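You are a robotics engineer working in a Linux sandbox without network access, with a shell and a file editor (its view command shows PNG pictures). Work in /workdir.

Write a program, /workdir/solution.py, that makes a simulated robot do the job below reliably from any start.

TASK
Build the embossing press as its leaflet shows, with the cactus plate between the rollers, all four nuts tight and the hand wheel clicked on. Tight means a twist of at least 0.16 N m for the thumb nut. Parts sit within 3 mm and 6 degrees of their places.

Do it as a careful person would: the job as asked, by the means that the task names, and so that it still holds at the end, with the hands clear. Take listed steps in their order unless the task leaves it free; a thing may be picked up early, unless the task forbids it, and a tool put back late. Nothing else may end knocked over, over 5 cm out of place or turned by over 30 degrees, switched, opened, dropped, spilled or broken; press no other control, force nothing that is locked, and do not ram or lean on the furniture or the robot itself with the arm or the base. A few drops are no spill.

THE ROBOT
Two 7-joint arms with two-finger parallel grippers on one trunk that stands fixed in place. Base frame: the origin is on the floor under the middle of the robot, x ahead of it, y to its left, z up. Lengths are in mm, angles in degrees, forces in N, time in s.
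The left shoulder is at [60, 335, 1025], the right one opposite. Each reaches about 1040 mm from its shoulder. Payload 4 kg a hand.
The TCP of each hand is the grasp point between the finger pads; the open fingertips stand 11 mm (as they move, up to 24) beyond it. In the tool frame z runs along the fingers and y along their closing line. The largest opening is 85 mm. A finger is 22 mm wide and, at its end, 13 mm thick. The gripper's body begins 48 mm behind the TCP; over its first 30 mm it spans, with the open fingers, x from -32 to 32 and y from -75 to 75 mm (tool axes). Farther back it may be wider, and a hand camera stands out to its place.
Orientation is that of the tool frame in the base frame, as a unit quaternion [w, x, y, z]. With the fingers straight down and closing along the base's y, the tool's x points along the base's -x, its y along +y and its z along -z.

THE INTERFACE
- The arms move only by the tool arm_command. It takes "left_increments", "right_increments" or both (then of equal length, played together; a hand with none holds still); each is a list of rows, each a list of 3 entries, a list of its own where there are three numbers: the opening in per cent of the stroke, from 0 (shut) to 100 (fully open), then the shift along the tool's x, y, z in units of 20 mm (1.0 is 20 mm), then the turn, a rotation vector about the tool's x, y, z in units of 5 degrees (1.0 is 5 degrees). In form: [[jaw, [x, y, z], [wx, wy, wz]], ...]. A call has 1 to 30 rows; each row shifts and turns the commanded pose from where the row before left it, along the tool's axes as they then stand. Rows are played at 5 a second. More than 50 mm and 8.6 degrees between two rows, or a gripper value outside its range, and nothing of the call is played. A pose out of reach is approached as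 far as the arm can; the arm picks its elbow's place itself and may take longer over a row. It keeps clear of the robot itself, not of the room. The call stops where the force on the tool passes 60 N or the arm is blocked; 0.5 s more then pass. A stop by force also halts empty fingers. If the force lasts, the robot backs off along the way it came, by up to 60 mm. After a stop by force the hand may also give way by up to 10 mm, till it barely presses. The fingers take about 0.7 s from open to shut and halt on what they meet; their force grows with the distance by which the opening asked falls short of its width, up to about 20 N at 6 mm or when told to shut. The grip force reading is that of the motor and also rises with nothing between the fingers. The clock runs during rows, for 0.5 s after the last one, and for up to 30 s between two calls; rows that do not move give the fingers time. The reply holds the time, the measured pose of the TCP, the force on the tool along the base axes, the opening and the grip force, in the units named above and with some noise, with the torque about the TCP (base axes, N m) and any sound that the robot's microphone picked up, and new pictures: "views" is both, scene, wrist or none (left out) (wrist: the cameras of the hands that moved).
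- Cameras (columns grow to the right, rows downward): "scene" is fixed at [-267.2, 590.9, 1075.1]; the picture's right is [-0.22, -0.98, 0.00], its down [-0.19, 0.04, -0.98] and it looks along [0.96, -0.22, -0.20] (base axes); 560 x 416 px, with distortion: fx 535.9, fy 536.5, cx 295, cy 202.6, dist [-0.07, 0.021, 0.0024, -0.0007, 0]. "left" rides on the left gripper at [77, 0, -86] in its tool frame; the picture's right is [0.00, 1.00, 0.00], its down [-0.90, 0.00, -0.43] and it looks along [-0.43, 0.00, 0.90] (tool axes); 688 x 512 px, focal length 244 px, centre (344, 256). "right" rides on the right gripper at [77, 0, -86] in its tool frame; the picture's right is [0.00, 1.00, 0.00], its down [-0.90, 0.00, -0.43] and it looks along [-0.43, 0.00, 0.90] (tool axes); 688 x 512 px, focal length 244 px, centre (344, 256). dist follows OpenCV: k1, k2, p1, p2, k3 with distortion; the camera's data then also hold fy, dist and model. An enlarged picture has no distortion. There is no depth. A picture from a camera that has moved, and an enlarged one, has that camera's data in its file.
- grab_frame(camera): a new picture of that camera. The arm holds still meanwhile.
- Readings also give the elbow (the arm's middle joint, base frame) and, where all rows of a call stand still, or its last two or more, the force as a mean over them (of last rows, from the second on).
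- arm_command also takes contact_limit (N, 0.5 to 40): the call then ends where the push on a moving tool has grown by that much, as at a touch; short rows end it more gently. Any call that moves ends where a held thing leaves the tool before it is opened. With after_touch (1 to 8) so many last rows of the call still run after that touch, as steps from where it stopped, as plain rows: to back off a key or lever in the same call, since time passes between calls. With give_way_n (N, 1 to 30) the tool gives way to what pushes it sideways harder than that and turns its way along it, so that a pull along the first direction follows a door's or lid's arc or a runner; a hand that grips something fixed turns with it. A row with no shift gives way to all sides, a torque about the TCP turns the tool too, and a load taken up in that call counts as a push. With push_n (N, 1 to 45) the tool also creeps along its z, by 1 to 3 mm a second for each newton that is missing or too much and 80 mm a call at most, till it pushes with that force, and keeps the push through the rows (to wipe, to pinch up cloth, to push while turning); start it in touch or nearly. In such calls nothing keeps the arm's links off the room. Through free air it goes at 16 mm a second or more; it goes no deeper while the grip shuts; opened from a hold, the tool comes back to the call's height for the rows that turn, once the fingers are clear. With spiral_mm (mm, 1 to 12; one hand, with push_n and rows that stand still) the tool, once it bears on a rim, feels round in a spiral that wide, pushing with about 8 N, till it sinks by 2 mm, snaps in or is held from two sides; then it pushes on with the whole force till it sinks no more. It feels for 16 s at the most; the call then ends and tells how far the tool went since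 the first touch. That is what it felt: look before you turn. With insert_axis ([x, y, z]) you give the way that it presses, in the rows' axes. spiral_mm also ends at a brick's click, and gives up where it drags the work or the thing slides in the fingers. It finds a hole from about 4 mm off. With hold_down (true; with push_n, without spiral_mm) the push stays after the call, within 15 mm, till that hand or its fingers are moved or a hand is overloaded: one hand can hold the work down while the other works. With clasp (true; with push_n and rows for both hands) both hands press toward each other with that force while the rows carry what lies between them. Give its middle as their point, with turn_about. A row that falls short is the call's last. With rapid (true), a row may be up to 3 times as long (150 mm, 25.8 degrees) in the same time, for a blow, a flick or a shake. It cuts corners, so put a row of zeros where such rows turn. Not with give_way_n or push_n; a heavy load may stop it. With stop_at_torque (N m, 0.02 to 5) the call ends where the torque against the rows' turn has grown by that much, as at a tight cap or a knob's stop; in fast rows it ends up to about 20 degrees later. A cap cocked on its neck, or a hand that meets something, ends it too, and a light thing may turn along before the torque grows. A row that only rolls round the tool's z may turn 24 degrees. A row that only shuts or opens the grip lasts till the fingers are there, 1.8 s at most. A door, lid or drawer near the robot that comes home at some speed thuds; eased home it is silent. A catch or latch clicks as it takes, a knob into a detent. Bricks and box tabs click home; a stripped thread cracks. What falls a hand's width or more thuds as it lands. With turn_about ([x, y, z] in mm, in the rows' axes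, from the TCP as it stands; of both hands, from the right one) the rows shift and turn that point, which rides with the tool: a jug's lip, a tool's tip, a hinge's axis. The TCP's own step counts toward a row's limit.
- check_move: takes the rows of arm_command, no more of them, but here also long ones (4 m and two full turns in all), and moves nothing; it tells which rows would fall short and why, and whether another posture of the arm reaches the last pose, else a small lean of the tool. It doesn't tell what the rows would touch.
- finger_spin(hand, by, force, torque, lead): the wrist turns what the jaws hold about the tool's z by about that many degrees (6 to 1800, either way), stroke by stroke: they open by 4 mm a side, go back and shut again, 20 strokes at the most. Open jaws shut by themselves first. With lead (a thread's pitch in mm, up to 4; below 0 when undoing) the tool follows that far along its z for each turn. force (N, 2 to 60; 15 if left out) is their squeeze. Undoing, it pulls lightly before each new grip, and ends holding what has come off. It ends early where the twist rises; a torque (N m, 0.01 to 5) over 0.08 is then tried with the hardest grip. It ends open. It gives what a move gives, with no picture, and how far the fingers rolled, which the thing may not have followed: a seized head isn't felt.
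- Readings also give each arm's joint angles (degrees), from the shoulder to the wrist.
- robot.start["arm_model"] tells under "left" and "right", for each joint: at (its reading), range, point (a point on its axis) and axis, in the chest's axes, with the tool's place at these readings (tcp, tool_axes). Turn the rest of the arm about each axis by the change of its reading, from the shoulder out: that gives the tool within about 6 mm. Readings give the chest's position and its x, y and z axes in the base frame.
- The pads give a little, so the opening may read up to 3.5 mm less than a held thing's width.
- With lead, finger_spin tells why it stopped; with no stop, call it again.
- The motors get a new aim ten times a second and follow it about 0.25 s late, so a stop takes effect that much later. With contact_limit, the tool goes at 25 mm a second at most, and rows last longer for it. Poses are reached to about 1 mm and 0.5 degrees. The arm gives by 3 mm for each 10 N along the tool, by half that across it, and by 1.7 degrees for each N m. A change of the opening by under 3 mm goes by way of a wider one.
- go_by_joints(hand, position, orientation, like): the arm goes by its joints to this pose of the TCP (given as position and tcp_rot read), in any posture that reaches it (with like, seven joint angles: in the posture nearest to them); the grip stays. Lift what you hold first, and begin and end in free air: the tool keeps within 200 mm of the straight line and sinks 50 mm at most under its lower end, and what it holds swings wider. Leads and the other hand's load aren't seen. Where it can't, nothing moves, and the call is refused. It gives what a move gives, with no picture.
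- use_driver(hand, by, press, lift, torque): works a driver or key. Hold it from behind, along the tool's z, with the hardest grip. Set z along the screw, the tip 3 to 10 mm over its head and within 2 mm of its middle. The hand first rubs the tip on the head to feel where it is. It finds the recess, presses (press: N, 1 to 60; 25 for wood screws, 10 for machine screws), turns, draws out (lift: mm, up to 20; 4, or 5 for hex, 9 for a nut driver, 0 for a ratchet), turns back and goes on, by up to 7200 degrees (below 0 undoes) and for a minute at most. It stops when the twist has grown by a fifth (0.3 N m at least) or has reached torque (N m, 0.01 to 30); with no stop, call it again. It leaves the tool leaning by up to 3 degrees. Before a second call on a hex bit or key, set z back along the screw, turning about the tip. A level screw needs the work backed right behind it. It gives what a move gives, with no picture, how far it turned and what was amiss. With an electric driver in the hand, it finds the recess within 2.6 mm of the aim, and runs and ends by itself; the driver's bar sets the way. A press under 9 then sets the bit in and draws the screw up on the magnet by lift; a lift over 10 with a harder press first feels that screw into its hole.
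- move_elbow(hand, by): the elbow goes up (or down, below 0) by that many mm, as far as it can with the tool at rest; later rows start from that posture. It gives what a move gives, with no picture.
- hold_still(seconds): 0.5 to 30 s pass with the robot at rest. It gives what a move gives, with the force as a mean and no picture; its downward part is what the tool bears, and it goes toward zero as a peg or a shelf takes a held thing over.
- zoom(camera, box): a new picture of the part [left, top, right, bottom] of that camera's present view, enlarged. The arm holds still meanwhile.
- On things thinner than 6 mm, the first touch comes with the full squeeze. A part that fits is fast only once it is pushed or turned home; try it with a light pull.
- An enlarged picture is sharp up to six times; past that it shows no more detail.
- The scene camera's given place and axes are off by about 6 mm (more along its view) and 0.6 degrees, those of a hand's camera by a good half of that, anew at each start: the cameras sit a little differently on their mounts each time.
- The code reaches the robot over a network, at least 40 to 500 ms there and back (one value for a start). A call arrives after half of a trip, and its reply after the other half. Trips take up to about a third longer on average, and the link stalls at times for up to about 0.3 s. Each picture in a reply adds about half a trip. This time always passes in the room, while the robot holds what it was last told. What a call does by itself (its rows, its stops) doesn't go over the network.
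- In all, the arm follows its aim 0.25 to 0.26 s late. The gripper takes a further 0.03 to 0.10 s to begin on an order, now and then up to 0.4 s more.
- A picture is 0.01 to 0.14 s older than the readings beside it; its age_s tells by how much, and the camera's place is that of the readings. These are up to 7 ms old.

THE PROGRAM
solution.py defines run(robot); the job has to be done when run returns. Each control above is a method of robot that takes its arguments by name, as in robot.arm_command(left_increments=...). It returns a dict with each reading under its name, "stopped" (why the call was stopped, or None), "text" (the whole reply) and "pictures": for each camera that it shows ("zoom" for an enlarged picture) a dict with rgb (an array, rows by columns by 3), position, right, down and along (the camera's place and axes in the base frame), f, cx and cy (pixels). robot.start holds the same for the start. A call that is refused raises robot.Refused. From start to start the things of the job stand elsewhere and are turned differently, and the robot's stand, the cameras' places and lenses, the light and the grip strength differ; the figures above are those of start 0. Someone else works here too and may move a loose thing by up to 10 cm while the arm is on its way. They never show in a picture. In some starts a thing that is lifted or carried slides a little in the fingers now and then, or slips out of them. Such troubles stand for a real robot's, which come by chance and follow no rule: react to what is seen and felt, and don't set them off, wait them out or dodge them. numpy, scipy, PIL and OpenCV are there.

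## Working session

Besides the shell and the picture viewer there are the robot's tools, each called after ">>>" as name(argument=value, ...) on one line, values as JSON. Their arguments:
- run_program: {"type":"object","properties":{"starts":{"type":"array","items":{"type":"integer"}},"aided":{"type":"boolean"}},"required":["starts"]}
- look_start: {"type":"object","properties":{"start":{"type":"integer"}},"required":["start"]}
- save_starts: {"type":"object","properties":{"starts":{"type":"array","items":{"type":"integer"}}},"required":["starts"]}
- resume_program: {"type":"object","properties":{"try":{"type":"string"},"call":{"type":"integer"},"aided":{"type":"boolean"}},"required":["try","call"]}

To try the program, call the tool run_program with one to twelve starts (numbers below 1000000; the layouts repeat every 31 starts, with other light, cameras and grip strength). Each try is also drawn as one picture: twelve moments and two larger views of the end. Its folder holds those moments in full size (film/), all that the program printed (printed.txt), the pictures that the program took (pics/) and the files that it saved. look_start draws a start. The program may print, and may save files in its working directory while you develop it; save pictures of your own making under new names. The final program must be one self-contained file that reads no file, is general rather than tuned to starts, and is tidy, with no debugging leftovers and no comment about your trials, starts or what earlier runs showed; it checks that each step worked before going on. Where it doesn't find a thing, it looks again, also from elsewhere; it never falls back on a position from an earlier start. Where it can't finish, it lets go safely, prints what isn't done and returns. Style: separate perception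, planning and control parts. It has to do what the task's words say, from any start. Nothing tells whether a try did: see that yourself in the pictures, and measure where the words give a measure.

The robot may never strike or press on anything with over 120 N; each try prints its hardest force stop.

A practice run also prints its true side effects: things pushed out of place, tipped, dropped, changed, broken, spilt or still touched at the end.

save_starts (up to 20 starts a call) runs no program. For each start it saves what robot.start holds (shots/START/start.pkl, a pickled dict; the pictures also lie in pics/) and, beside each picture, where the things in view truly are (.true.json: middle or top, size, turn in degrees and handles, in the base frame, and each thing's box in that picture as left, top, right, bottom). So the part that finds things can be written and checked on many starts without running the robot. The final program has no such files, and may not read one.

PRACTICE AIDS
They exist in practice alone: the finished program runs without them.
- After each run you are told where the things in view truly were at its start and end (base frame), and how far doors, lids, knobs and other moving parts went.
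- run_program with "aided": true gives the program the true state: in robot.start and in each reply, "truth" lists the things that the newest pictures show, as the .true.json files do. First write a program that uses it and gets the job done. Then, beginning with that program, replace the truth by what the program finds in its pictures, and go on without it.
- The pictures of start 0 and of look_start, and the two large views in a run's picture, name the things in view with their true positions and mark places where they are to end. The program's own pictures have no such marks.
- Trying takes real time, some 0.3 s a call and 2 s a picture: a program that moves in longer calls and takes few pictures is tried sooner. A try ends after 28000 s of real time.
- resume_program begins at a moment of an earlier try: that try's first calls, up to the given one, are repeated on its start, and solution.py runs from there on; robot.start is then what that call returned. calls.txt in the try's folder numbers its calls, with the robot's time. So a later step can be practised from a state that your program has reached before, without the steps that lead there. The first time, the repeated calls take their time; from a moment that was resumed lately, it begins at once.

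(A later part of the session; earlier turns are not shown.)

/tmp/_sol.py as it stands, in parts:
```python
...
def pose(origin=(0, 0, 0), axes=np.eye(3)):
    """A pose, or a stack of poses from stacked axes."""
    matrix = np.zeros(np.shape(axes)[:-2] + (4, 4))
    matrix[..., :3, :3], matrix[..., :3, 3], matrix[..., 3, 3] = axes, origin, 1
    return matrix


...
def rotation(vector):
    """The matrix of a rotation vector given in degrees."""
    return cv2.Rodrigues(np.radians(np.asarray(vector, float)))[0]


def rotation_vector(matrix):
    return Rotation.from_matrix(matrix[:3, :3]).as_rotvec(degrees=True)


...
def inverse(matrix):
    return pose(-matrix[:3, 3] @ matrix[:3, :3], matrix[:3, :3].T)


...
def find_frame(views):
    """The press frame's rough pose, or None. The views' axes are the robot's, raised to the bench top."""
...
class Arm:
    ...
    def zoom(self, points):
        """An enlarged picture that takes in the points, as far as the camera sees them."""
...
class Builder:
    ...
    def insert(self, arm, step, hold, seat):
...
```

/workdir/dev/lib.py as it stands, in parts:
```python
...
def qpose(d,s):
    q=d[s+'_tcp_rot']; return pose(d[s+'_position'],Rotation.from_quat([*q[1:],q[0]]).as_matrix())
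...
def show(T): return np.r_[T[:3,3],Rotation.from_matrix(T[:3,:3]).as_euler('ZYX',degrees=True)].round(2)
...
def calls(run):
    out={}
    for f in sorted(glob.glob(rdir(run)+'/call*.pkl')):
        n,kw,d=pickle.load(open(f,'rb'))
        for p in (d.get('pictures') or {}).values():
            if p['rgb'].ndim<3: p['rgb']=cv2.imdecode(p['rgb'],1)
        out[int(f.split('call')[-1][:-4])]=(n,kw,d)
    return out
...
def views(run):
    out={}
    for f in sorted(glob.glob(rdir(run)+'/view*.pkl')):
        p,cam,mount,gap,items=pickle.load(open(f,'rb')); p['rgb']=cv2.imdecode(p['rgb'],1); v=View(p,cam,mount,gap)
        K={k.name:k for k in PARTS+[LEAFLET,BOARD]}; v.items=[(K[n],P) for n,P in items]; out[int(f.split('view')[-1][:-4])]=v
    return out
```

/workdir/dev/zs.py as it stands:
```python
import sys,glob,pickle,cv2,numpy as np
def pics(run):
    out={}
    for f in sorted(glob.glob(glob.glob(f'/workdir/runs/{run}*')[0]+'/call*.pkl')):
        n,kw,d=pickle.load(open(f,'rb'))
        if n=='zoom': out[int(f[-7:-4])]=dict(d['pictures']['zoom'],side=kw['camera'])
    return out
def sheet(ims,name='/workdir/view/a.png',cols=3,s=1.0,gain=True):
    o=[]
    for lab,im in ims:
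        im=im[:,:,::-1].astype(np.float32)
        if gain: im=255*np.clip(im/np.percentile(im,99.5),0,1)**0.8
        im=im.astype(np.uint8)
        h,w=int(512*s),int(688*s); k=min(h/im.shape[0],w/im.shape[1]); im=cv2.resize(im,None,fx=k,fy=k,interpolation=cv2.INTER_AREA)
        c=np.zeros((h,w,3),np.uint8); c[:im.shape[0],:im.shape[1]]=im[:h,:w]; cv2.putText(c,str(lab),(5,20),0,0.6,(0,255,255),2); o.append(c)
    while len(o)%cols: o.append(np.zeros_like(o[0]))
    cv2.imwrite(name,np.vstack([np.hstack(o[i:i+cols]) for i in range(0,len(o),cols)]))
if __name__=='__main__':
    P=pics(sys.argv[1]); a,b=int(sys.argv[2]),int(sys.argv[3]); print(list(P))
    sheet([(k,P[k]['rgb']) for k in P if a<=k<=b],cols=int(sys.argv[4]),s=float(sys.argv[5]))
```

```bash
cd /workdir; cat src/60_arm.py src/65_lookout.py src/70_job.py
```

```text
# ======================================================================================
# Control: one arm
# ======================================================================================

SHOULDERS = {"left": (60, 335, 1025), "right": (60, -335, 1025)}
JOINT_SIGNS = {"left": np.array([-1, 1, 1, 1, 1, 1, 1]), "right": np.array([1, 1, -1, 1, -1, 1, -1])}


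class Trouble(Exception):
    """A step didn't go as planned."""


def camera_pose(picture):
    axes = np.array([picture[name] for name in ("right", "down", "along")]).T
    return pose(picture["position"], Rotation.from_matrix(axes).as_matrix())


class Arm:
    """Moves one arm, keeps track of where its tool is, and takes its pictures.

    base is the robot's pose, aim where the tool was told to be, and measured where it reads to be.
    """

    def __init__(self, robot, side):
        self.robot, self.side = robot, side
        self.outward = np.sign(SHOULDERS[side][1])
        self.base = shift(z=-BENCH_HEIGHT)
        self.opening, self.load = FULL_GAP, []
        self.calibrated = self.parked = False
        self.read(robot.start)
        self.aim = self.measured
        self.mount = inverse(self.measured) @ self.base @ camera_pose(robot.start["pictures"][side])

    @property
    def shoulder(self):
        return self.base @ pose(SHOULDERS[self.side])

    @property
    def boxes(self):
        return hand_boxes(round(self.gap)) + self.load

    def rebase(self, press):
        """Goes over to the axes of the press, which has been found at this pose."""
        self.base, self.aim, self.measured = (inverse(press) @ matrix for matrix in (self.base, self.aim, self.measured))

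    def read(self, reply):
        w, x, y, z = reply[self.side + "_tcp_rot"]
        self.measured = self.base @ pose(reply[self.side + "_position"], Rotation.from_quat([x, y, z, w]).as_matrix())
        self.gap = reply[self.side + "_finger_gap"]
        self.force = self.base[:3, :3] @ reply[self.side + "_force"]
        self.joints = JOINT_SIGNS[self.side] * reply[self.side + "_joint angles"]
        self.text = reply["text"]
        self.stopped = reply["stopped"]

    def arrive(self, reply, goal):
        """Takes in the reply to a move; tells whether the goal was reached without a stop."""
        self.read(reply)
        self.parked = False
        reached = not self.stopped and not any(words in self.text for words in ("out of reach", "measured one"))
        self.aim = goal if reached and difference(goal, self.measured)[0] < 6 else self.measured
        return reached

    def play(self, poses, **options):
        """Runs straight from pose to pose; tells whether the last one was reached without a stop."""
        steps = [inverse(a) @ b for a, b in itertools.pairwise([self.aim, *poses])]
        rows = [[100 * self.opening / FULL_GAP, (step[:3, 3] / 20).tolist(), (rotation_vector(step) / 5).tolist()]
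                for step in steps]
        for first in range(0, len(rows), 30):
            reply = self.robot.arm_command(**{self.side + "_increments": rows[first:first + 30]}, **options)
            if not self.arrive(reply, poses[first:first + 30][-1]):
                return False
        return True

    def move(self, goal, stride=15.0, **options):
        return self.play(interpolate(self.aim, goal, stride), **options)

    def set_fingers(self, opening):
        self.opening = float(np.clip(opening, 0, FULL_GAP))
        self.play([self.aim] * 2)

    def go_by_joints(self, goal):
        """Swings the joints evenly to a pose, ending with the elbow up."""
        target = inverse(self.base) @ goal
        x, y, z, w = Rotation.from_matrix(target[:3, :3]).as_quat().tolist()
        like = JOINT_SIGNS[self.side] * Posture(self.shoulder, goal).joints
        reply = self.robot.go_by_joints(hand=self.side, position=target[:3, 3].tolist(), orientation=[w, x, y, z],
                                        like=like.tolist())
        return self.arrive(reply, goal)

    def travel(self, goal, obstacles):
        """Goes to a pose by a clear way; tells whether there was one."""
        for stops in itertools.islice(routes(self, self.aim, self.joints, goal, self.boxes, obstacles), 3):
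            note("route", *[show(stop) for stop in stops])
            for done, stop in enumerate(stops):
                try:
                    arrived = self.go_by_joints(stop)
                except self.robot.Refused as refusal:
                    note("refused", refusal)
                    if done:
                        raise Trouble(f"the {self.side} arm can't go on") from refusal
                    break
                if not arrived:
                    raise Trouble(f"the {self.side} arm was stopped on its way")
            else:
                return True
        return False

    def view(self, picture):
        return View(picture, self.aim @ self.mount, self.mount, self.gap)

    def zoom(self, points):
        """An enlarged picture that takes in the points, as far as the camera sees them."""
        self.aim = between(self.aim, self.measured, 0.35)
        lens = self.robot.start["pictures"][self.side]
        size = np.array(lens["rgb"].shape[1::-1])
        local = apply(inverse(self.aim @ self.mount), points)
        pixels = np.clip(local[:, :2] / np.maximum(local[:, 2:], 1) * lens["f"] + size / 2, 0, size)
        low, high = pixels.min(0), pixels.max(0)
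        half = size * np.clip(((high - low) / size).max(), 1 / 6, 1) / 2
        centre = np.clip((low + high) / 2, half, size - half)
        box = [int(round(value)) for value in (*(centre - half), *(centre + half))]
        return self.view(self.robot.zoom(camera=self.side, box=box)["pictures"]["zoom"])


# ======================================================================================
# Control: looking round
# ======================================================================================

ZONES = [((0, 10), (190, 145)), ((260, -20), (135, 115)), ((280, 190), (115, 130)),
         ((-300, -15), (170, 115)), ((-300, 190), (130, 140))]


def patch(centre, half):
    """A grid of points over a level rectangle."""
    return np.array([(centre[0] + s * half[0], centre[1] + t * half[1], 0)
                     for s in (-1, -0.5, 0, 0.5, 1) for t in (-1, -0.5, 0, 0.5, 1)])


def around(thing, margin):
    """Points that take in a thing with a margin round it."""
    corners = thing.kind.shape.corners
    box = apply(thing.place, list(itertools.product(*zip(corners.min(0), corners.max(0)))))
    return box + margin * unit((box - thing.position) * [1, 1, 0])


class Lookout:
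    """Takes the hands' cameras to where they are needed, and keeps the scene up to date."""

    def __init__(self, robot):
        self.robot = robot
        self.scene = Scene()
        self.arms = [Arm(robot, side) for side in SHOULDERS]

    def obstacles(self, without=()):
        return Obstacles(self.scene.clouds(without))

    def find_press(self):
        """Finds the frame in the first pictures, and puts the arm that is nearer to it first."""
        pictures = self.robot.start["pictures"]
        views = [arm.view(pictures[arm.side]) for arm in self.arms]
        press = find_frame(views + [View(pictures["scene"], self.arms[0].base @ camera_pose(pictures["scene"]))])
        if press is None:
            raise Trouble("the press's frame isn't in view")
        for arm in self.arms:
            arm.rebase(press)
        self.arms.sort(key=lambda arm: length(arm.shoulder[:3, 3]))

    def engage(self, arm):
        """Gets the other arm out of the way, and makes sure that this one's camera is calibrated."""
        for other in self.arms:
            if other is not arm:
                self.park(other)
        if not arm.calibrated:
            self.calibrate(arm)

    def park(self, arm):
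        if not arm.parked:
            if not any(arm.travel(tool, self.obstacles()) for tool in parking_poses(arm)[:4]):
                raise Trouble(f"the {arm.side} arm finds no way to its rest")
            arm.parked = True

    def look(self, arm, points, distance, earlier=(), wish=None, frame=None):
        """A view of the points, or None if the arm can't get one. The picture takes in the frame points too."""
        obstacles = self.obstacles()
        for tool in itertools.islice(viewpoints(arm, points, distance, obstacles, self.scene.hidden, earlier, wish), 8):
            if arm.travel(tool, obstacles):
                return arm.zoom(points if frame is None else frame)
        return None

    def calibrate(self, arm):
        """Finds the frame's pose and the camera's seat on the hand from views of the frame at several rolls."""
        def wish(roll, side):
            def cost(tools, posture):
                cameras = tools @ CAMERA
                bearing = dot(unit(40 * Z - cameras[:, :3, 3]), cameras[:, :3, 0])
                return abs(posture.roll - roll) / 2 + 40 * abs(bearing - 0.5 * side)
            return cost

        views = []
        sense = 1 if arm.joints[6] > 0 else -1
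        for roll, side in ((80, 0), (20, 1), (-20, -1), (-80, 0)):
            view = self.look(arm, apply(shift(z=40), patch((0, 0), (90, 45))), 240, views[-1:], wish(sense * roll, side),
                             FRAME.corners)
            views += [view] if view else []
        if len(views) < 2:
            raise Trouble(f"the {arm.side} camera can't be brought over the press")
        found = fit(FRAME, np.eye(4), views, (14, 10, 6, 4, 2, 1, 1), (30, 30, 0.3, 0.02, 0.02, 3), calibrate=True)
        note("calibration", arm.side, show(found.place), show(found.mount), found.support, found.count)
        if found.support < 0.4:
            raise Trouble("the frame doesn't look as it should")
        arm.rebase(found.place)
        arm.mount, arm.calibrated = arm.mount @ found.mount, True

    def zone_view(self, centre, half, earlier=(), distance=390):
        for arm in self.arms:
            if length(arm.shoulder[:2, 3] - centre) < 1100:
                self.engage(arm)
                view = self.look(arm, patch(centre, half), distance, earlier)
                if view:
                    return view
        return None

    def survey(self):
        """Looks over the whole bench for the tall things and the parts."""
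        self.zone_views = [view for view in (self.zone_view(*zone) for zone in ZONES) if view]
        self.scene.things += [Thing(LEAFLET, place) for place in find_leaflets(self.zone_views)]
        for kinds in ([BOARD], PARTS):
            for view in self.zone_views:
                self.scene.update([view], kinds)
        note("survey", *[f"\n  {thing.kind.name} {show(thing.place)} {thing.score:.2f}" for thing in self.scene.things])

    def hunt(self, kind, near):
        """Looks for a missing part, first round a point and then zone by zone, till one turns up."""
        zones = sorted(ZONES, key=lambda zone: length(near[:2] - zone[0]))
        for anywhere in (False, True):
            for centre, half in [(near[:2], (120, 120))] + zones:
                view = self.zone_view(centre, half, self.zone_views, 340)
                if view:
                    self.zone_views = self.zone_views[-5:] + [view]
                    self.scene.update([view], [kind], anywhere)
                    self.scene.update([view], [other for other in PARTS if other is not kind])
                    if self.scene.all(kind):
                        return
        raise Trouble(f"no {kind.name} can be found")

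    def inspect(self, thing):
        """Looks closely at a thing from two sides. Gives it as it is found then, or None if it isn't there."""
        place, points = thing.position.copy(), around(thing, 8)
        distance = 150 + thing.kind.radius
        for arm in self.arms:
            if length((arm.shoulder[:3, 3] - place)[:2]) > 860 and arm is min(self.arms, key=lambda a: -length(a.shoulder[:3, 3] - place)):
                continue
            self.engage(arm)
            views = []
            for _ in range(2):
                view = self.look(arm, points, distance, views, frame=around(thing, 45))
                views += [view] if view else []
            if views:
                self.scene.update(views, [thing.kind] + [kind for kind in PARTS if kind is not thing.kind], anywhere=thing.kind is STEEL_ROLLER)
                found = [other for other in self.scene.all(thing.kind) if length(other.position - place) < thing.kind.radius + 15]
                note("inspected", *[f"{show(other.place)} {other.score:.2f}" for other in found])
                return min(found, key=lambda other: length(other.position - place), default=None)
        raise Trouble(f"no camera can be brought near the {thing.kind.name}")


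# ======================================================================================
# Control: handling the parts
# ======================================================================================

IN_HAND = (2.5, 0.7, 1.2, 1.0, 3.0, 1.0)
SLID = (12, 0.7, 12, 1.0, 25, 1.0)
PRESS_SLACK = (2.0, 2.0, 0.7, 0.15, 0.15, 0.5)


class Builder:
    """Takes the parts up and puts them in, step by step."""

    def __init__(self, robot):
        self.robot = robot
        self.lookout = Lookout(robot)
        self.scene, self.arms = self.lookout.scene, self.lookout.arms

    def take(self, thing, transfer):
        """Takes a thing up; gives its pose in the tool's axes."""
        arm, stance = transfer.arm, transfer.take
        self.lookout.engage(arm)
        if not arm.travel(stance.tool @ shift(z=-APPROACH), self.lookout.obstacles()):
            raise Trouble(f"there is no clear way to the {thing.kind.name}")
        view = arm.zoom(around(thing, 15))
        others = self.scene.solids([thing])
        seen = fit(thing.kind.shape, thing.place, [view], (4, 2, 1), (4, 4, 0.3, 0.5, 0.5, 3), blockers=others)
        note("hover", show(seen.place), seen.support, seen.count, difference(seen.place, thing.place))
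        if seen.support < 0.45:
            raise Trouble(f"the {thing.kind.name} is no longer where it was")
        tool = thing.kind.nearest(seen.place, thing.place) @ inverse(thing.place) @ stance.tool
        tool[2, 3] += max(0.0, BENCH_GAP - height_over_bench(tool, hand_boxes(transfer.width)))
        arm.opening = stance.opening
        arm.play([tool @ shift(z=-APPROACH)] * 2 + [tool @ shift(z=-APPROACH + 8)])
        if not arm.move(tool, 4, contact_limit=6):
            raise Trouble(f"the fingers met something on their way to the {thing.kind.name}")
        arm.set_fingers(0)
        if not -4.5 < arm.gap - transfer.width < 2:
            raise Trouble(f"the fingers didn't close on the {thing.kind.name}")
        self.scene.things.remove(thing)
        arm.load = [held_box(thing.kind, transfer.hold)]
        if not arm.move(moved(arm.aim, LIFT * Z), 6):
            raise Trouble(f"the {thing.kind.name} didn't come up")
        return self.in_hand(arm, thing.kind, transfer.hold, arm.zoom(around(Thing(thing.kind, arm.aim @ transfer.hold), 12)))

    def in_hand(self, arm, kind, hold, view):
        """The pose in the tool's axes at which a view shows the held thing."""
        guess, axes = arm.aim @ hold, arm.aim[:3, :3]
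        found = fit(kind.shape, guess, [view], (2.5, 1.5, 1), IN_HAND, axes)
        slid = fit(kind.shape, guess, [view], (9, 5, 2.5, 1.5, 1), SLID, axes)
        note("in hand", show(inverse(guess) @ found.place), found.support, found.count, "slid", show(inverse(guess) @ slid.place), slid.support)
        found = slid if slid.support > found.support + 0.12 else found
        if found.support < 0.35:
            raise Trouble(f"the {kind.name} doesn't sit in the hand as it should")
        hold = inverse(arm.aim) @ kind.nearest(found.place, guess)
        arm.load = [held_box(kind, hold)]
        return hold

    def let_go(self, arm, opening):
        arm.set_fingers(opening)
        arm.load = []
        arm.move(arm.aim @ shift(z=-APPROACH), 10)
        arm.set_fingers(FULL_GAP)

    def stage(self, thing, transfer):
        """Lays a thing down elsewhere on the bench."""
        arm, kind = transfer.arm, thing.kind
        place = transfer.leave.tool @ transfer.hold
        hold = self.take(thing, transfer)
        tool = place @ inverse(hold)
        if not arm.travel(moved(tool, LIFT * Z), self.lookout.obstacles()):
            raise Trouble(f"there is no clear way with the {kind.name}")
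        arm.move(moved(tool, 5 * Z), 6, contact_limit=5)
        arm.move(moved(tool, -2 * Z), 1.5, contact_limit=3)
        self.scene.things.append(Thing(kind, place, self.scene.GOOD, 1.0))
        self.let_go(arm, transfer.leave.opening)

    def align(self, arm, step, hold, seat):
        """Brings the held part exactly in line with its seat, by pictures that show both it and the frame."""
        for _ in range(4):
            part = Thing(step.kind, arm.aim @ hold)
            view = arm.zoom(np.vstack([around(part, 5), [(x, y, z) for x in (-60, 60) for y in (-48, 48) for z in (30, 96)]]))
            hold = self.in_hand(arm, step.kind, hold, view)
            blockers = self.scene.solids()[1:] + [(step.kind.shape, arm.aim @ hold)]
            press = fit(FRAME, np.eye(4), [view], (3, 1.5, 1), PRESS_SLACK, blockers=blockers)
            note("press", show(press.place), press.support, press.count)
            if press.support > 0.35:
                arm.aim = inverse(press.place) @ arm.aim
            goal = moved(seat, -step.standoff * np.array(step.way_in)) @ inverse(hold)
            distance, degrees = difference(arm.aim @ hold, goal @ hold)
            arm.move(goal, 5)
            if distance < 1.5 and degrees < 1.5:
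                break
        return hold

    def insert(self, arm, step, hold, seat):
        way = np.array(step.way_in, float)
        home = seat @ inverse(hold)

        def to_go():
            return (home - arm.measured)[:3, 3] @ way

        marks = [(step.entry + 2, 5), (max(step.entry - 5, 4), 2), (4, 5), (-2, 1.5)]
        if step.kind is NUT:
            marks = [(step.entry + 2, 5), (step.entry - 4, 1.5)]
        poses, here = [], arm.aim
        for distance, stride in marks:
            if distance < (home - here)[:3, 3] @ way:
                poses += interpolate(here, moved(home, -distance * way), stride)
                here = poses[-1]
        arm.play(poses, contact_limit=6)
        note("inserted", to_go(), show(inverse(home) @ arm.measured), arm.force)
        if step.kind is NUT:
            for _ in range(4):
                reply = self.robot.finger_spin(hand=arm.side, by=1800, force=15, torque=0.25, lead=1.0)
                arm.arrive(reply, arm.aim)
                arm.aim = arm.measured
                note("spun", to_go())
                if to_go() < 1.5:
                    break
        elif step.kind is WHEEL:
            arm.play([arm.aim] * 5, push_n=20, insert_axis=(way @ arm.aim[:3, :3]).tolist(), spiral_mm=3)
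            arm.aim = arm.measured
            note("pushed", to_go(), show(inverse(home) @ arm.measured), arm.force)
        elif to_go() > 2:
            arm.play([arm.aim] * 3, push_n=10, spiral_mm=3, insert_axis=(way @ arm.aim[:3, :3]).tolist())
            arm.aim = arm.measured
            note("spiralled", to_go(), show(inverse(home) @ arm.measured), arm.force)

    def seat(self, step, thing, transfer):
        arm = transfer.arm
        seat = transfer.leave.tool @ transfer.hold
        hold = self.take(thing, transfer)
        if not arm.travel(moved(seat, -step.standoff * np.array(step.way_in)) @ inverse(hold), self.lookout.obstacles()):
            raise Trouble(f"there is no clear way with the {step.kind.name}")
        hold = self.align(arm, step, hold, seat)
        self.insert(arm, step, hold, seat)
        self.let_go(arm, transfer.leave.opening)
        part = Thing(step.kind, step.seat)
        view = arm.zoom(np.vstack([around(part, 5), [(x, y, z) for x in (-60, 60) for y in (-48, 48) for z in (30, 96)]]))
        press = fit(FRAME, np.eye(4), [view], (3, 1.5, 1), PRESS_SLACK, blockers=self.scene.solids()[1:] + [(step.kind.shape, step.seat)])
        view.pose = inverse(press.place) @ view.pose
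        seen = fit(step.kind.shape, step.seat, [view], (4, 2, 1), (2, 2, 2, 2, 2, 2), blockers=self.scene.solids())
        note("SEATED", step.name, show(inverse(step.seat) @ seen.place), seen.support, seen.count)
        self.scene.seated.append(part)

    def spots(self, thing):
        """Free spots for a thing, the handiest first."""
        def cost(spot):
            point, room = spot
            beyond = [length((arm.shoulder[:3, 3] - point)[:2]) - reach for arm, reach in zip(self.arms, (660, 800))]
            return 2 * max(0, thing.kind.radius + 30 - room) + max(0, beyond[0]) + 0.3 * max(0, beyond[1]) + 0.05 * length(point - thing.position)

        spots = self.scene.free_spots(min(thing.kind.radius, 45) + 4, [thing])
        return [point for point, _ in sorted(spots, key=cost)[:6]]

    def attempt(self, step):
        """Does the next thing that brings a step nearer; tells whether the step is done."""
        kind, main = step.kind, self.arms[0]
        if not self.scene.all(kind):
            self.lookout.hunt(kind, main.aim[:3, 3])
        thing = min(self.scene.all(kind), key=lambda thing: length(thing.position[:2] - main.shoulder[:2, 3]) - 300 * thing.score)
        thing = self.lookout.inspect(thing)
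        if thing is None:
            return False
        on_top = [other for other in self.scene.things if other is not thing and other.kind in PARTS and other.lies_on(thing)]
        if on_top:
            thing, seats = on_top[0], None
            obstacles = self.lookout.obstacles([thing])
        else:
            obstacles = self.lookout.obstacles([thing])
            seats = seat_stances(main, step, obstacles)
            transfer = plan_transfer(Stances(main, kind, thing.place, obstacles), seats)
            if transfer:
                note("TRANSFER", step.name, show(inverse(transfer.hold)), show(transfer.take.tool), show(transfer.leave.tool), transfer.take.opening, transfer.leave.opening, transfer.cost)
                self.seat(step, thing, transfer)
                return True
        transfer = plan_staging(self.arms, thing, self.spots(thing), obstacles, seats)
        if transfer is None:
            raise Trouble(f"the {thing.kind.name} can't be taken hold of")
        note("STAGING", thing.kind.name, transfer.arm.side, show(inverse(transfer.hold)), show(transfer.take.tool), show(transfer.leave.tool), transfer.cost)
        self.stage(thing, transfer)
        return False

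    def build(self):
        self.lookout.find_press()
        self.lookout.survey()
        for step in STEPS:
            note("STEP", step.name)
            for _ in range(4):
                if self.attempt(step):
                    break
            else:
                raise Trouble(step.name)


def run(robot):
    Builder(robot).build()
```

```bash
cd /workdir; cat dev/log.py dev/lib.py dev/build.py dev/v.py dev/l.sh dev/evalplan.py; ls runs | tail -30; du -sh runs; df -h /workdir | tail -1
```

```text
import pickle as _pk, time as _tm, traceback as _tb, builtins as _bi, sys as _sys
class _Log:
    def __init__(s,robot):
        s._r=robot; s.start=robot.start; s.Refused=robot.Refused; s._n=0
        _pk.dump(('start',{},robot.start),open('call000.pkl','wb'))
    def __getattr__(s,name):
        def f(**kw):
            t=_tm.time(); d=getattr(s._r,name)(**kw); s._n+=1
            k={a:(b if 'increments' not in a else len(b)) for a,b in kw.items()}
            side=kw.get('hand') or next((a.split('_')[0] for a in kw if 'increments' in a),None)
            extra=[l for l in d['text'].split('\n') if not l.startswith(('left_','right_','t:','chest','joints allow')) and 'joints allow' not in l]
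            rd=f"{d[side+'_position']} F{d[side+'_force']} T{d[side+'_torque']} gap {d[side+'_finger_gap']} j7 {d[side+'_joint angles'][6]} j6 {d[side+'_joint angles'][5]}" if side and side+'_position' in d else ''
            if name=='zoom': extra=[]; k={}
            if name=='go_by_joints': k={'hand':side}
            note(f'#{s._n} {name} {k} t={d.get("t")} r{_tm.time()-t:.1f} c{_tm.process_time():.0f} {rd} {" | ".join(extra)}')
            q=dict(d)
            if name=='zoom': q['pictures']={}
            if q.get('pictures'): q['pictures']={c:dict(p,rgb=cv2.imencode('.jpg',p['rgb'],[1,98,cv2.IMWRITE_JPEG_SAMPLING_FACTOR,0x111111])[1]) for c,p in q['pictures'].items()}
            _pk.dump((name,kw,q),open(f'call{s._n:03d}.pkl','wb'))
            return d
        return f
_f=None
def note(*a):
    global _f
    if _f is None: _f=open('log.txt','w')
    with np.printoptions(precision=2,suppress=True,linewidth=200): print(*a,file=_f,flush=True)
def show(T): return "["+" ".join(f"{x:.1f}" for x in np.r_[T[:3,3],Rotation.from_matrix(T[:3,:3]).as_euler('ZYX',degrees=True)])+"]"
_zoom=Arm.zoom; _scenes=[]; _init=Scene.__init__
def _i(s): _init(s); _scenes.append(s)
Scene.__init__=_i
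_vi=View.__init__
def _v(s,picture,*a): _vi(s,picture,*a); s._p=picture
View.__init__=_v
def _z(s,points):
    v=_zoom(s,points); p=dict(v._p,rgb=cv2.imencode('.jpg',v._p['rgb'],[1,98,cv2.IMWRITE_JPEG_SAMPLING_FACTOR,0x111111])[1])
    _pk.dump((p,v.pose,v.mount,v.gap,[(t.kind.name,t.place) for t in _scenes[-1].things+_scenes[-1].seated]),open(f'view{s.robot._n:03d}.pkl','wb')); return v
Arm.zoom=_z
_run=run
def run(robot):
    t=_tm.time()
    try: _run(_Log(robot))
    except Exception:
        note(_tb.format_exc()); print(_tb.format_exc()[-600:])
    note('real',_tm.time()-t,'cpu',_tm.process_time())
import glob,sys,pickle,json,os,time
_src=''.join(open(f).read() for f in sorted(glob.glob('/workdir/src/*.py')))
open('/tmp/_sol.py','w').write(_src)
exec(compile(_src,'/tmp/_sol.py','exec'))
sys.path.insert(0,'/workdir/dev')
from zs import sheet
np.set_printoptions(precision=2,suppress=True,linewidth=170)
def qpose(d,s):
    q=d[s+'_tcp_rot']; return pose(d[s+'_position'],Rotation.from_quat([*q[1:],q[0]]).as_matrix())
def given(p): return pose(p['position'],Rotation.from_matrix(np.array([p[k] for k in ('right','down','along')]).T).as_matrix())
def bright(rgb):
    im=rgb.astype(np.float32); return np.ascontiguousarray((255*np.clip(im/np.percentile(im,99.5),0,1)**.8).astype(np.uint8))
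def draw(view,items,im=None,hand=False,col=(255,0,255),r=12):
    im=bright(view.rgb) if im is None else im
    for shape,place in items:
        P,_=shape.edges(apply(inverse(place),view.eye))
        for u in view.project(apply(place,P)):
            if abs(u).max()<3000: cv2.circle(im,tuple(np.round(u*16).astype(int).tolist()),r,col,-1,cv2.LINE_AA,4)
    if hand:
        c,_=cv2.findContours((view.clear<.5).astype(np.uint8),cv2.RETR_LIST,cv2.CHAIN_APPROX_NONE); cv2.drawContours(im,c,-1,(0,255,0),1)
    return im
def show(T): return np.r_[T[:3,3],Rotation.from_matrix(T[:3,:3]).as_euler('ZYX',degrees=True)].round(2)
def truth(s):
    th={}
    for c in ['scene','left','right']:
        for t in json.load(open(f'/workdir/shots/{s%31}/pics/000_{c}.true.json'))['things']:
            th[(t['name'],tuple(t.get('centre',t.get('top',[]))))]=t
    return th
def note(*a): pass
def rdir(run): return sorted(glob.glob(f'/workdir/runs/{run}' if '_' in str(run) else f'/workdir/runs/*_start{run}'))[-1]
def calls(run):
    out={}
    for f in sorted(glob.glob(rdir(run)+'/call*.pkl')):
        n,kw,d=pickle.load(open(f,'rb'))
        for p in (d.get('pictures') or {}).values():
            if p['rgb'].ndim<3: p['rgb']=cv2.imdecode(p['rgb'],1)
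        out[int(f.split('call')[-1][:-4])]=(n,kw,d)
    return out
def old_views(run,F,mounts={}):
    out={}
    for i,(n,kw,d) in calls(run).items():
        if 'left_position' in d: last=d
        if n in('zoom','grab_frame') and kw['camera']!='scene':
            s=kw['camera']; p=list(d['pictures'].values())[0]; m=mounts.get(s,np.eye(4)); out[i]=View(p,inverse(F)@given(p)@m,CAMERA@m,last[s+'_finger_gap'])
    return out
def views(run):
    out={}
    for f in sorted(glob.glob(rdir(run)+'/view*.pkl')):
        p,cam,mount,gap,items=pickle.load(open(f,'rb')); p['rgb']=cv2.imdecode(p['rgb'],1); v=View(p,cam,mount,gap)
        K={k.name:k for k in PARTS+[LEAFLET,BOARD]}; v.items=[(K[n],P) for n,P in items]; out[int(f.split('view')[-1][:-4])]=v
    return out
import glob,sys,re
src=''.join(open(f).read() for f in sorted(glob.glob('/workdir/src/*.py')))
if sys.argv[1:]==['final']:
    src=''.join(l for l in src.splitlines(True) if not l.lstrip().startswith('note('))
else:
    for f in sys.argv[1:]: src+='\n\n'+open(f).read()
    src+=open('/workdir/dev/log.py').read()
open('/workdir/solution.py','w').write(src); compile(src,'solution.py','exec'); print(len(src.splitlines()),'lines')
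import sys; sys.path.insert(0,'/workdir/dev')
from lib import *
V=views(sys.argv[1]); ids=[i for i in V if any(int(a.split('-')[0])<=i<=int(a.split('-')[-1]) for a in sys.argv[2].split(','))]
ov='-n' not in sys.argv; n=len(ids); cols=1 if n==1 else 2 if n in(2,4) else 3 if n<=9 else 4 if n<=12 else 6
sheet([(i,draw(V[i],[(FRAME,np.eye(4))]+[(k.shape,p) for k,p in V[i].items] if ov else [],hand=ov,r=14)) for i in ids],cols=cols,s={1:1.4,2:1.15,3:.85,4:.66,6:.45}[cols],gain=False); print(ids)
#!/bin/bash
d=$(ls -d /workdir/runs/*$1 | tail -1)
grep -v "^   \(seed\|new\|review\)\|^route\|go_by_joints.*j6 [0-9.-]* $\|zoom {}" $d/log.txt | sed "s/{'\(left\|right\)_increments': /{/; s/ r[0-9.]* c/ c/; s/ j7 [0-9.-]* j6 [0-9.-]*//; s/; the commanded pose is now the measured one//" | cut -c1-${2:-330}
import sys; sys.path.insert(0,'/workdir/dev')
import lib
from lib import *
K={k.name:k for k in PARTS+[LEAFLET,BOARD]}
class R: pass
t=time.time(); print({k.name:len(grips_on(k).costs) for k in PARTS},time.time()-t)
for s in map(int,sys.argv[1:]):
    F,side,things,bare,wood=pickle.load(open(f'/tmp/scene{s}.pkl','rb'))
    r=R(); r.start=calls(f'012_start{s}')[0][2]; b=Builder(r)
    for a in b.arms: a.rebase(shift(z=-740)@F)
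    b.arms.sort(key=lambda a:a.side!=side); sc=b.scene; sc.things=[Thing(K[n],*x) for n,*x in things]; sc.bare,sc.wood=bare,wood
    for step in STEPS:
        t=time.time(); main=b.arms[0]
        if sc.all(step.kind):
            th=min(sc.all(step.kind),key=lambda t:length(t.position[:2]-main.shoulder[:2,3])-300*t.score)
            ob=b.lookout.obstacles([th]); seats=seat_stances(main,step,ob); tr=plan_transfer(Stances(main,th.kind,th.place,ob),seats); how='direct'
            if tr is None: tr=plan_staging(b.arms,th,b.spots(th),ob,seats); how='STAGE'
            print(s,step.name,show(th.place)[:2].round(),how,tr and f'{tr.arm.side} grip {inverse(tr.hold)[:3,3].round(1)} tilt {angle(tr.take.tool[:3,2],-Z):.0f} {angle(tr.leave.tool[:3,2],-Z):.0f} open {tr.take.opening-tr.width:.0f} {tr.leave.opening-tr.width:.0f} cost {tr.cost:.0f}',f'{time.time()-t:.1f}s')
            sc.things.remove(th)
        sc.seated.append(Thing(step.kind,step.seat))
002_start1
004_start2
005_start2
006_start2
007_start2
008_start2
009_start2
010_start2
011_start4
011_start5
012_start0
012_start1
012_start11
012_start17
012_start18
012_start23
012_start28
012_start29
012_start3
012_start30
012_start4
012_start8
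013_start28
014_start11
014_start18
438M	runs
/dev/vda        252G  2.0G   80G   3% /
```

```bash
cd /workdir; dev/l.sh start11 200 | head -30; cat > /tmp/a.py <<'E'
import sys; sys.path.insert(0,'/workdir/dev')
from lib import *
V=views(11); vs=[V[i] for i in sorted(V)[:4]]
print(sorted(V)[:6])
for v in vs:
    print(show(v.pose), v.focal, v.bench_pixel)
for v in vs:
    t=time.time(); P=find_frame([v]) ; print(None if P is None else show(P), time.time()-t)
E
export OMP_NUM_THREADS=1 OPENBLAS_NUM_THREADS=1; python3 /tmp/a.py
```

```text
calibration left [-11.07  -9.17  -0.2   -0.85  -0.01  -0.  ] [ 3.56 -1.72  1.59  0.3  -0.8  -0.14] 0.5228220743675285 1353
survey 
  leaflet [-1.1000e+01  1.5731e+02  1.0000e-02  1.0000e-01 -4.0000e-02  2.0000e-02] 1.00 
  leaflet [-647.2   162.34   -0.     -2.83    0.      0.  ] 1.00 
  garden board [-4.1566e+02 -8.1300e+00  1.1010e+01  1.6000e-01  2.1000e-01  3.0000e-02] 0.58 
  cactus plate [-19.29  93.72  18.51  -3.43   0.39   0.15] 0.84 
  hand wheel [ 2.803e+02  5.305e+01  3.085e+01 -2.730e+00  1.000e-02  2.400e-01] 0.58 
  black roller [-263.21  -23.42   13.    -10.83   -0.      0.  ] 0.77 
  feed table [136.08  90.92  12.58  -3.42   0.41   0.5 ] 0.74 
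  feed table [-314.23  201.16   12.6  -149.71    4.77  -10.01] 0.82 
  cap bar [ 2.9339e+02  1.6831e+02  4.6500e+00 -1.7733e+02 -5.1000e-01 -2.1000e-01] 0.71 
  cap bar [-3.4450e+02  2.5383e+02  4.8600e+00 -1.5505e+02  4.0000e-02 -1.9000e-01] 0.82 
  bearing block [ 2.4091e+02 -1.7180e+01  1.5970e+01 -1.0536e+02  1.4000e-01 -3.0000e-02] 0.82 
  bearing block [ 1.7697e+02 -5.9330e+01  1.5890e+01 -1.0837e+02  2.0000e-01 -3.0000e-02] 0.80 
  bearing block [ 26.2  -76.33  15.93 -40.43   0.     0.17] 0.84 
  bearing block [ 1.2847e+02 -9.4930e+01  1.5950e+01 -4.3130e+01  6.0000e-02  3.0000e-02] 0.76 
  thumb nut [-271.6    83.61    9.1  -177.39   -5.43  -19.99] 0.79 
  thumb nut [-3.1007e+02  1.3923e+02  6.9200e+00  1.7998e+02 -1.2000e-01 -6.0000e-02] 0.73 
  thumb nut [-3.6349e+02  1.8160e+02  6.9800e+00 -1.7998e+02 -5.0000e-02 -6.0000e-02] 0.64 
  thumb nut [-3.6251e+02  1.1563e+02  6.9200e+00 -1.7986e+02  6.0000e-02 -3.0000e-02] 0.65 
  steel roller [-1.9804e+02 -3.6230e+01  2.0840e+01 -1.0770e+01 -0.0000e+00  1.0000e-02] 0.71
STEP lower back block
inspected [ 29.71 -79.87  15.49 -40.    -2.32  -0.43] 0.76
TRANSFER lower back block [ -8.01   0.    29.91 180.    15.   180.  ] [ 35.06 -84.07  45.69 -40.11  12.68 179.56] [  8.01  40.    55.91  -0.    15.   180.  ] 35 35 31.113811073366914
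hover [ 27.99 -77.73  15.22 -40.24  -2.22  -0.31] 0.8163276846555824 94 (2.756676846315914, 0.28279515752957624)
#33 arm_command {3} t=99.2 c36 [561.2, 285.4, 819.0] F[0.4, 0.2, -0.3] T[-0.01, 0.02, -0.01] gap 34.4 
#34 arm_command {9, 'contact_limit': 6} t=101.8 c36 [558.9, 292.4, 785.5] F[-0.3, -0.4, -1.0] T[-0.02, 0.0, 0.03] gap 34.4 
#35 arm_command {2} t=103.4 c36 [559.2, 292.2, 786.0] F[0.0, 0.5, 1.6] T[0.04, 0.0, 0.01] gap 18.9 
#36 arm_command {5} t=105.2 c36 [560.7, 293.8, 815.8] F[0.2, -0.5, -0.1] T[0.0, -0.02, 0.0] gap 18.9 
in hand [-0.5   0.86 -1.29 -1.27 -1.79 -0.01] 0.7500376977367836 59 slid [ 0.06  0.8  -4.12 -1.44  4.5  -0.08] 0.7452515013536084
[3, 5, 7, 9, 12, 14]
[ 24.67 -43.46 273.27  16.94   2.68 163.72] 616.3 0.39432336509877797
[-49.27  84.29 257.93  -2.07  17.68 139.58] 534.6 0.432824506228205
[ 25.61 -43.25 273.29 -36.96 -18.   168.13] 563.5 0.41010875075676645
[-83.57  48.96 257.92 -83.07 -14.93 178.97] 545.8 0.4896774596509325
None 2.640883207321167
None 2.5399651527404785
None 2.533473253250122
None 2.5309276580810547
```

```bash
cd /workdir; cat > /tmp/a.py <<'E'
import sys; sys.path.insert(0,'/workdir/dev')
from lib import *
C=calls(18); cmd=None
for i,(n,kw,d) in C.items():
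    if not 25<i<85: continue
    if n=='go_by_joints':
        s=kw['hand']; q=kw['orientation']; cmd=pose(kw['position'],Rotation.from_quat([*q[1:],q[0]]).as_matrix())
    elif n=='arm_command':
        s='left'
        for r in kw['left_increments']: cmd=cmd@pose(20*np.array(r[1]),rotation(5*np.array(r[2])))
    if 'left_position' in d and cmd is not None:
        m=qpose(d,'left'); print(i,n[:5],(m-cmd)[:3,3],rotation_vector(m@inverse(cmd)),d['stopped'] and 'stop')
        if d['stopped'] or 'measured one' in d['text']: cmd=m
E
export OMP_NUM_THREADS=1 OPENBLAS_NUM_THREADS=1; python3 /tmp/a.py; dev/l.sh start18 130 | grep -n "^press\|^hover\|^in hand\|SEATED" | cut -c1-100 | head -24
```

```text
25:hover [ 34.17 -86.64  16.39 -35.4   -0.08   0.14] 0.9492700858012565 103 (1.8170194526234662, 0.2
30:in hand [ 0.72  0.01  0.59  0.73  0.5  -0.02] 0.9024811587632169 63 slid [ 0.84  0.04  0.17  0.89
31:in hand [-0.41 -0.07  0.22 -0.12 -0.02  0.33] 0.9044003201600085 62 slid [-0.27 -0.02 -0.29  0.17
32:press [ 2.46 -1.16  1.48  0.11 -0.26 -0.14] 0.705712664668278 215
34:in hand [ 0.01  0.06  0.02  0.24 -0.1  -0.02] 0.9108470453908487 62 slid [ 0.28  0.11 -0.63  0.4 
35:press [ 1.08 -0.93 -0.02  0.18 -0.23  0.07] 0.6946868010490942 218
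42:SEATED lower back block [-0.08  0.3   0.26 -0.3   0.31  0.27] 0.8398075558535455 24
46:hover [  94.24  -88.43   16.43 -105.49    0.03    0.3 ] 0.9302124595672234 99 (2.0451055570982595
51:in hand [ 0.19 -0.01  1.01  0.69 -0.34 -0.05] 0.9173073704000262 62 slid [ 0.01 -0.03  1.29  0.66
52:in hand [-0.03 -0.    0.07 -0.21 -0.45 -0.03] 0.8929494429118032 63 slid [ 0.29 -0.03 -1.15 -0.22
53:press [ 1.27 -0.54  0.37  0.09  0.08  0.16] 0.7890949443842449 154
55:in hand [ 0.05  0.   -0.01 -0.02 -0.01 -0.08] 0.8830151217387668 63 slid [ 0.47 -0.03 -1.45 -0.06
56:press [-0.4  -0.58  0.77  0.35  0.11  0.04] 0.7803800742942827 153
65:SEATED lower front block [-0.6  -0.98  0.34 -0.35  0.56 -2.27] 0.8563854187991807 44
69:hover [-190.52   11.7    20.65    5.94   -0.     -0.63] 0.8777864326689964 122 (0.671125351718426
74:in hand [-0.01 -0.78 -0.35 -0.65  0.    0.08] 0.8535537446600758 79 slid [-0.01 -0.78 -0.36 -0.65
75:in hand [ 0.01 -0.03 -0.02  0.01  0.    0.06] 0.8891214736211767 81 slid [ 0.01 -0.03 -0.03  0.02
76:press [ 1.66 -1.24 -0.18  0.49 -0.03 -0.33] 0.7510948882000662 202
78:in hand [-0.02  0.03 -0.04 -0.01 -0.   -0.09] 0.8810225172304181 82 slid [-0.01  0.05 -0.07 -0.01
79:press [-0.46 -0.81 -0.06 -0.01  0.09 -0.1 ] 0.7250378824361433 201
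86:SEATED steel roller [-0.61  1.66  2.35  0.19  0.   -0.89] 0.875415227023208 94
90:hover [ 172.41  -23.36   16.34 -101.59    0.06    0.19] 0.9222386273281352 102 (2.425981137009119
95:in hand [ 0.03 -0.03  1.31  0.54 -0.87 -0.04] 0.9002090066286584 48 slid [-0.31 -0.05  1.71  0.49
96:in hand [-0.41 -0.01  0.44  0.28 -0.2   0.29] 0.8703284054243353 45 slid [ 0.14 -0.06 -1.1   0.21Traceback (most recent call last):
  File "/tmp/a.py", line 10, in <module>
    for r in kw['left_increments']: cmd=cmd@pose(20*np.array(r[1]),rotation(5*np.array(r[2])))
                                        ~~~^~~~~~~~~~~~~~~~~~~~~~~~~~~~~~~~~~~~~~~~~~~~~~~~~~~
ValueError: matmul: Input operand 0 does not have enough dimensions (has 0, gufunc core with signature (n?,k),(k,m?)->(n?,m?) requires 1)
```

```bash
cd /workdir; sed -i "s/        s='left'$/        s='left'\n        if cmd is None: continue/" /tmp/a.py; export OMP_NUM_THREADS=1 OPENBLAS_NUM_THREADS=1; python3 /tmp/a.py
```

```text
32 go_by [ 0.79 -0.25  0.71] [-0.01 -0.09  0.12] None
33 go_by [-0.04  1.09 -0.76] [ 0.07 -0.03  0.02] None
34 go_by [-0.21 -0.45  0.49] [ 0.13 -0.18  0.01] None
36 arm_c [-0.61 -0.16  0.2 ] [ 0.34  0.05 -0.21] None
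38 arm_c [ 1.17 -1.3   1.77] [ 0.3   0.06 -0.2 ] None
39 arm_c [0.19 2.42 2.07] [ 0.2   0.09 -0.04] None
40 arm_c [0.09 2.42 2.07] [ 0.15 -0.01 -0.19] None
41 arm_c [0.53 0.33 0.44] [ 0.15 -0.01 -0.19] None
42 arm_c [0.63 0.13 0.54] [ 0.15 -0.01 -0.19] None
44 go_by [ 0.05  0.61 -0.22] [-0.19 -0.16  0.08] None
45 go_by [-0.65 -0.64  0.59] [-0.16 -0.05  0.07] None
46 go_by [-0.88 -0.14  0.26] [-0.18  0.11  0.08] None
48 go_by [ 0.71 -0.6  -0.63] [-0.19 -0.13  0.03] None
49 go_by [-0.09  0.23 -1.43] [-0.05  0.05  0.05] None
51 go_by [ 0.48 -0.1   1.93] [-0.1  -0.06  0.02] None
52 go_by [ 0.52  0.55 -0.  ] [ 0.21  0.01 -0.08] None
54 arm_c [-1.21 -0.07 -1.14] [-0.14  0.4   0.08] None
55 arm_c [ 1.21  0.46 -0.84] [-0.14  0.4   0.08] None
56 arm_c [ 1.41  0.46 -0.84] [-0.11  0.29  0.08] None
57 arm_c [-0.03  1.05  0.36] [-0.14  0.4   0.08] None
59 go_by [-0.07  0.43  0.66] [-0.14  0.26  0.07] None
60 go_by [-0.12  0.37  0.42] [-0.18 -0.04  0.01] None
62 arm_c [ 0.05  0.22 -0.9 ] [-0.1  -0.06 -0.04] None
64 arm_c [-0.21  0.21  0.77] [ 0.03  0.13 -0.03] None
65 arm_c [ 1.1   0.16 67.86] [-0.12  0.06 -0.03] stop
66 arm_c [ -2.5   0.3 -65.4] [-0.01 -1.23 -0.36] stop
67 arm_c [0. 0. 0.] [-0.04 -0.11 -0.11] None
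68 arm_c [-0.15 -1.06 -0.48] [ 0.    0.   -0.11] None
69 arm_c [ 0.05 -0.86 -0.08] [ 0.    0.   -0.11] None
71 go_by [-1.07 -0.43 -0.82] [ 0.21 -0.03  0.11] None
73 go_by [ 0.26 -0.83  0.81] [-0.06 -0.17  0.08] None
75 go_by [ 0.72 -0.33 -1.2 ] [ 0.23 -0.   -0.1 ] None
77 arm_c [0.27 0.02 0.37] [-0.11 -0.28 -0.31] None
78 arm_c [-0.46 -0.1  -1.43] [-0.26 -0.22 -0.31] None
79 arm_c [ 0.34 -0.6  -0.43] [-0.16 -0.18 -0.31] None
80 arm_c [-1.    0.68  0.37] [-0.    0.03 -0.31] None
82 go_by [-0.79  0.2   0.61] [ 0.06 -0.23 -0.31] None
83 go_by [-0.28  1.15  0.09] [ 0.12 -0.08 -0.09] None
```

```bash
cd /workdir; sed -n 33,40p runs/014_start18/calls.txt | cut -c1-200; cat > solution.py <<'E'
import pickle, numpy as np
def run(robot):
    out=[]
    moves=[(0,0,0)]+[(2,0,0),(-2,0,0)]*3+[(0,0.3,0),(0,-0.3,0)]*3+[(0,0,-12),(0,0,12)]*3+[(0,0,0)]*2
    for m in moves:
        d=robot.arm_command(left_increments=[[0,[x/20 for x in m],[0,0,0]]])
        z=robot.zoom(camera='left',box=[170,40,520,300])
        out.append((m,{k:v for k,v in d.items() if k!='pictures'},z['pictures']['zoom']))
    pickle.dump(out,open('exp.pkl','wb'))
E
```

```text
33 92.1 s go_by_joints
34 93.3 s go_by_joints
35 93.5 s zoom
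36 94.8 s arm_command
37 95.0 s zoom
38 96.2 s arm_command
39 101.6 s arm_command
40 103.4 s arm_command
```

>>> resume_program(try="014_start18", call=60)

```text
start 18: the program ran to its end; ended at 168 s after 42 calls; force stops 0; side effects: ep block1 is still touched; picture: runs/015_start18/film.png
truly, at the start (base frame, mm): brass bearing block middle [741.0, 130.0, 756.0], turned -102.0 degrees; brass bearing block middle [597.0, 251.0, 756.0], turned 29.0 degrees; brass bearing block middle [555.0, 294.0, 756.0], turned -80.0 degrees; brass bearing block middle [698.0, 243.0, 756.0], turned 33.0 degrees; steel roller middle [457.0, 514.0, 761.0], turned -39.0 degrees; black roller middle [412.0, 563.0, 761.0], turned -39.0 degrees; cactus embossing plate middle [672.0, 459.0, 759.0], turned -45.0 degrees; feed table middle [478.0, 371.0, 749.0], turned -76.0 degrees; yellow cap bar middle [726.0, 190.0, 745.0], turned -142.0 degrees; feed table middle [781.0, 350.0, 759.0], turned -45.0 degrees; yellow cap bar middle [351.0, 589.0, 745.0], turned 45.0 degrees; thumb nut middle [495.0, 612.0, 747.0], turned 54.0 degrees; thumb nut middle [451.0, 692.0, 747.0], turned 119.0 degrees; thumb nut middle [612.0, 770.0, 747.0], turned -124.0 degrees; thumb nut middle [525.0, 722.0, 747.0], turned -63.0 degrees; red hand wheel middle [855.0, 203.0, 771.0], turned -80.0 degrees
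truly, at the end (base frame, mm): brass bearing block middle [741.0, 130.0, 756.0], turned -102.0 degrees; brass bearing block middle [563.0, 350.0, 839.0], turned -45.0 degrees; brass bearing block middle [619.0, 406.0, 766.0], turned -45.0 degrees; brass bearing block middle [698.0, 243.0, 756.0], turned 33.0 degrees; steel roller middle [457.0, 514.0, 761.0], turned -39.0 degrees; black roller middle [412.0, 563.0, 761.0], turned -39.0 degrees; cactus embossing plate middle [672.0, 459.0, 759.0], turned -45.0 degrees; feed table middle [478.0, 371.0, 749.0], turned -76.0 degrees; yellow cap bar middle [726.0, 190.0, 745.0], turned -142.0 degrees; feed table middle [781.0, 350.0, 759.0], turned -45.0 degrees; yellow cap bar middle [351.0, 589.0, 745.0], turned 45.0 degrees; thumb nut middle [495.0, 612.0, 747.0], turned 54.0 degrees; thumb nut middle [451.0, 692.0, 747.0], turned 119.0 degrees; thumb nut middle [612.0, 770.0, 747.0], turned -124.0 degrees; thumb nut middle [525.0, 722.0, 747.0], turned -63.0 degrees; red hand wheel middle [855.0, 203.0, 771.0], turned -80.0 degrees
```

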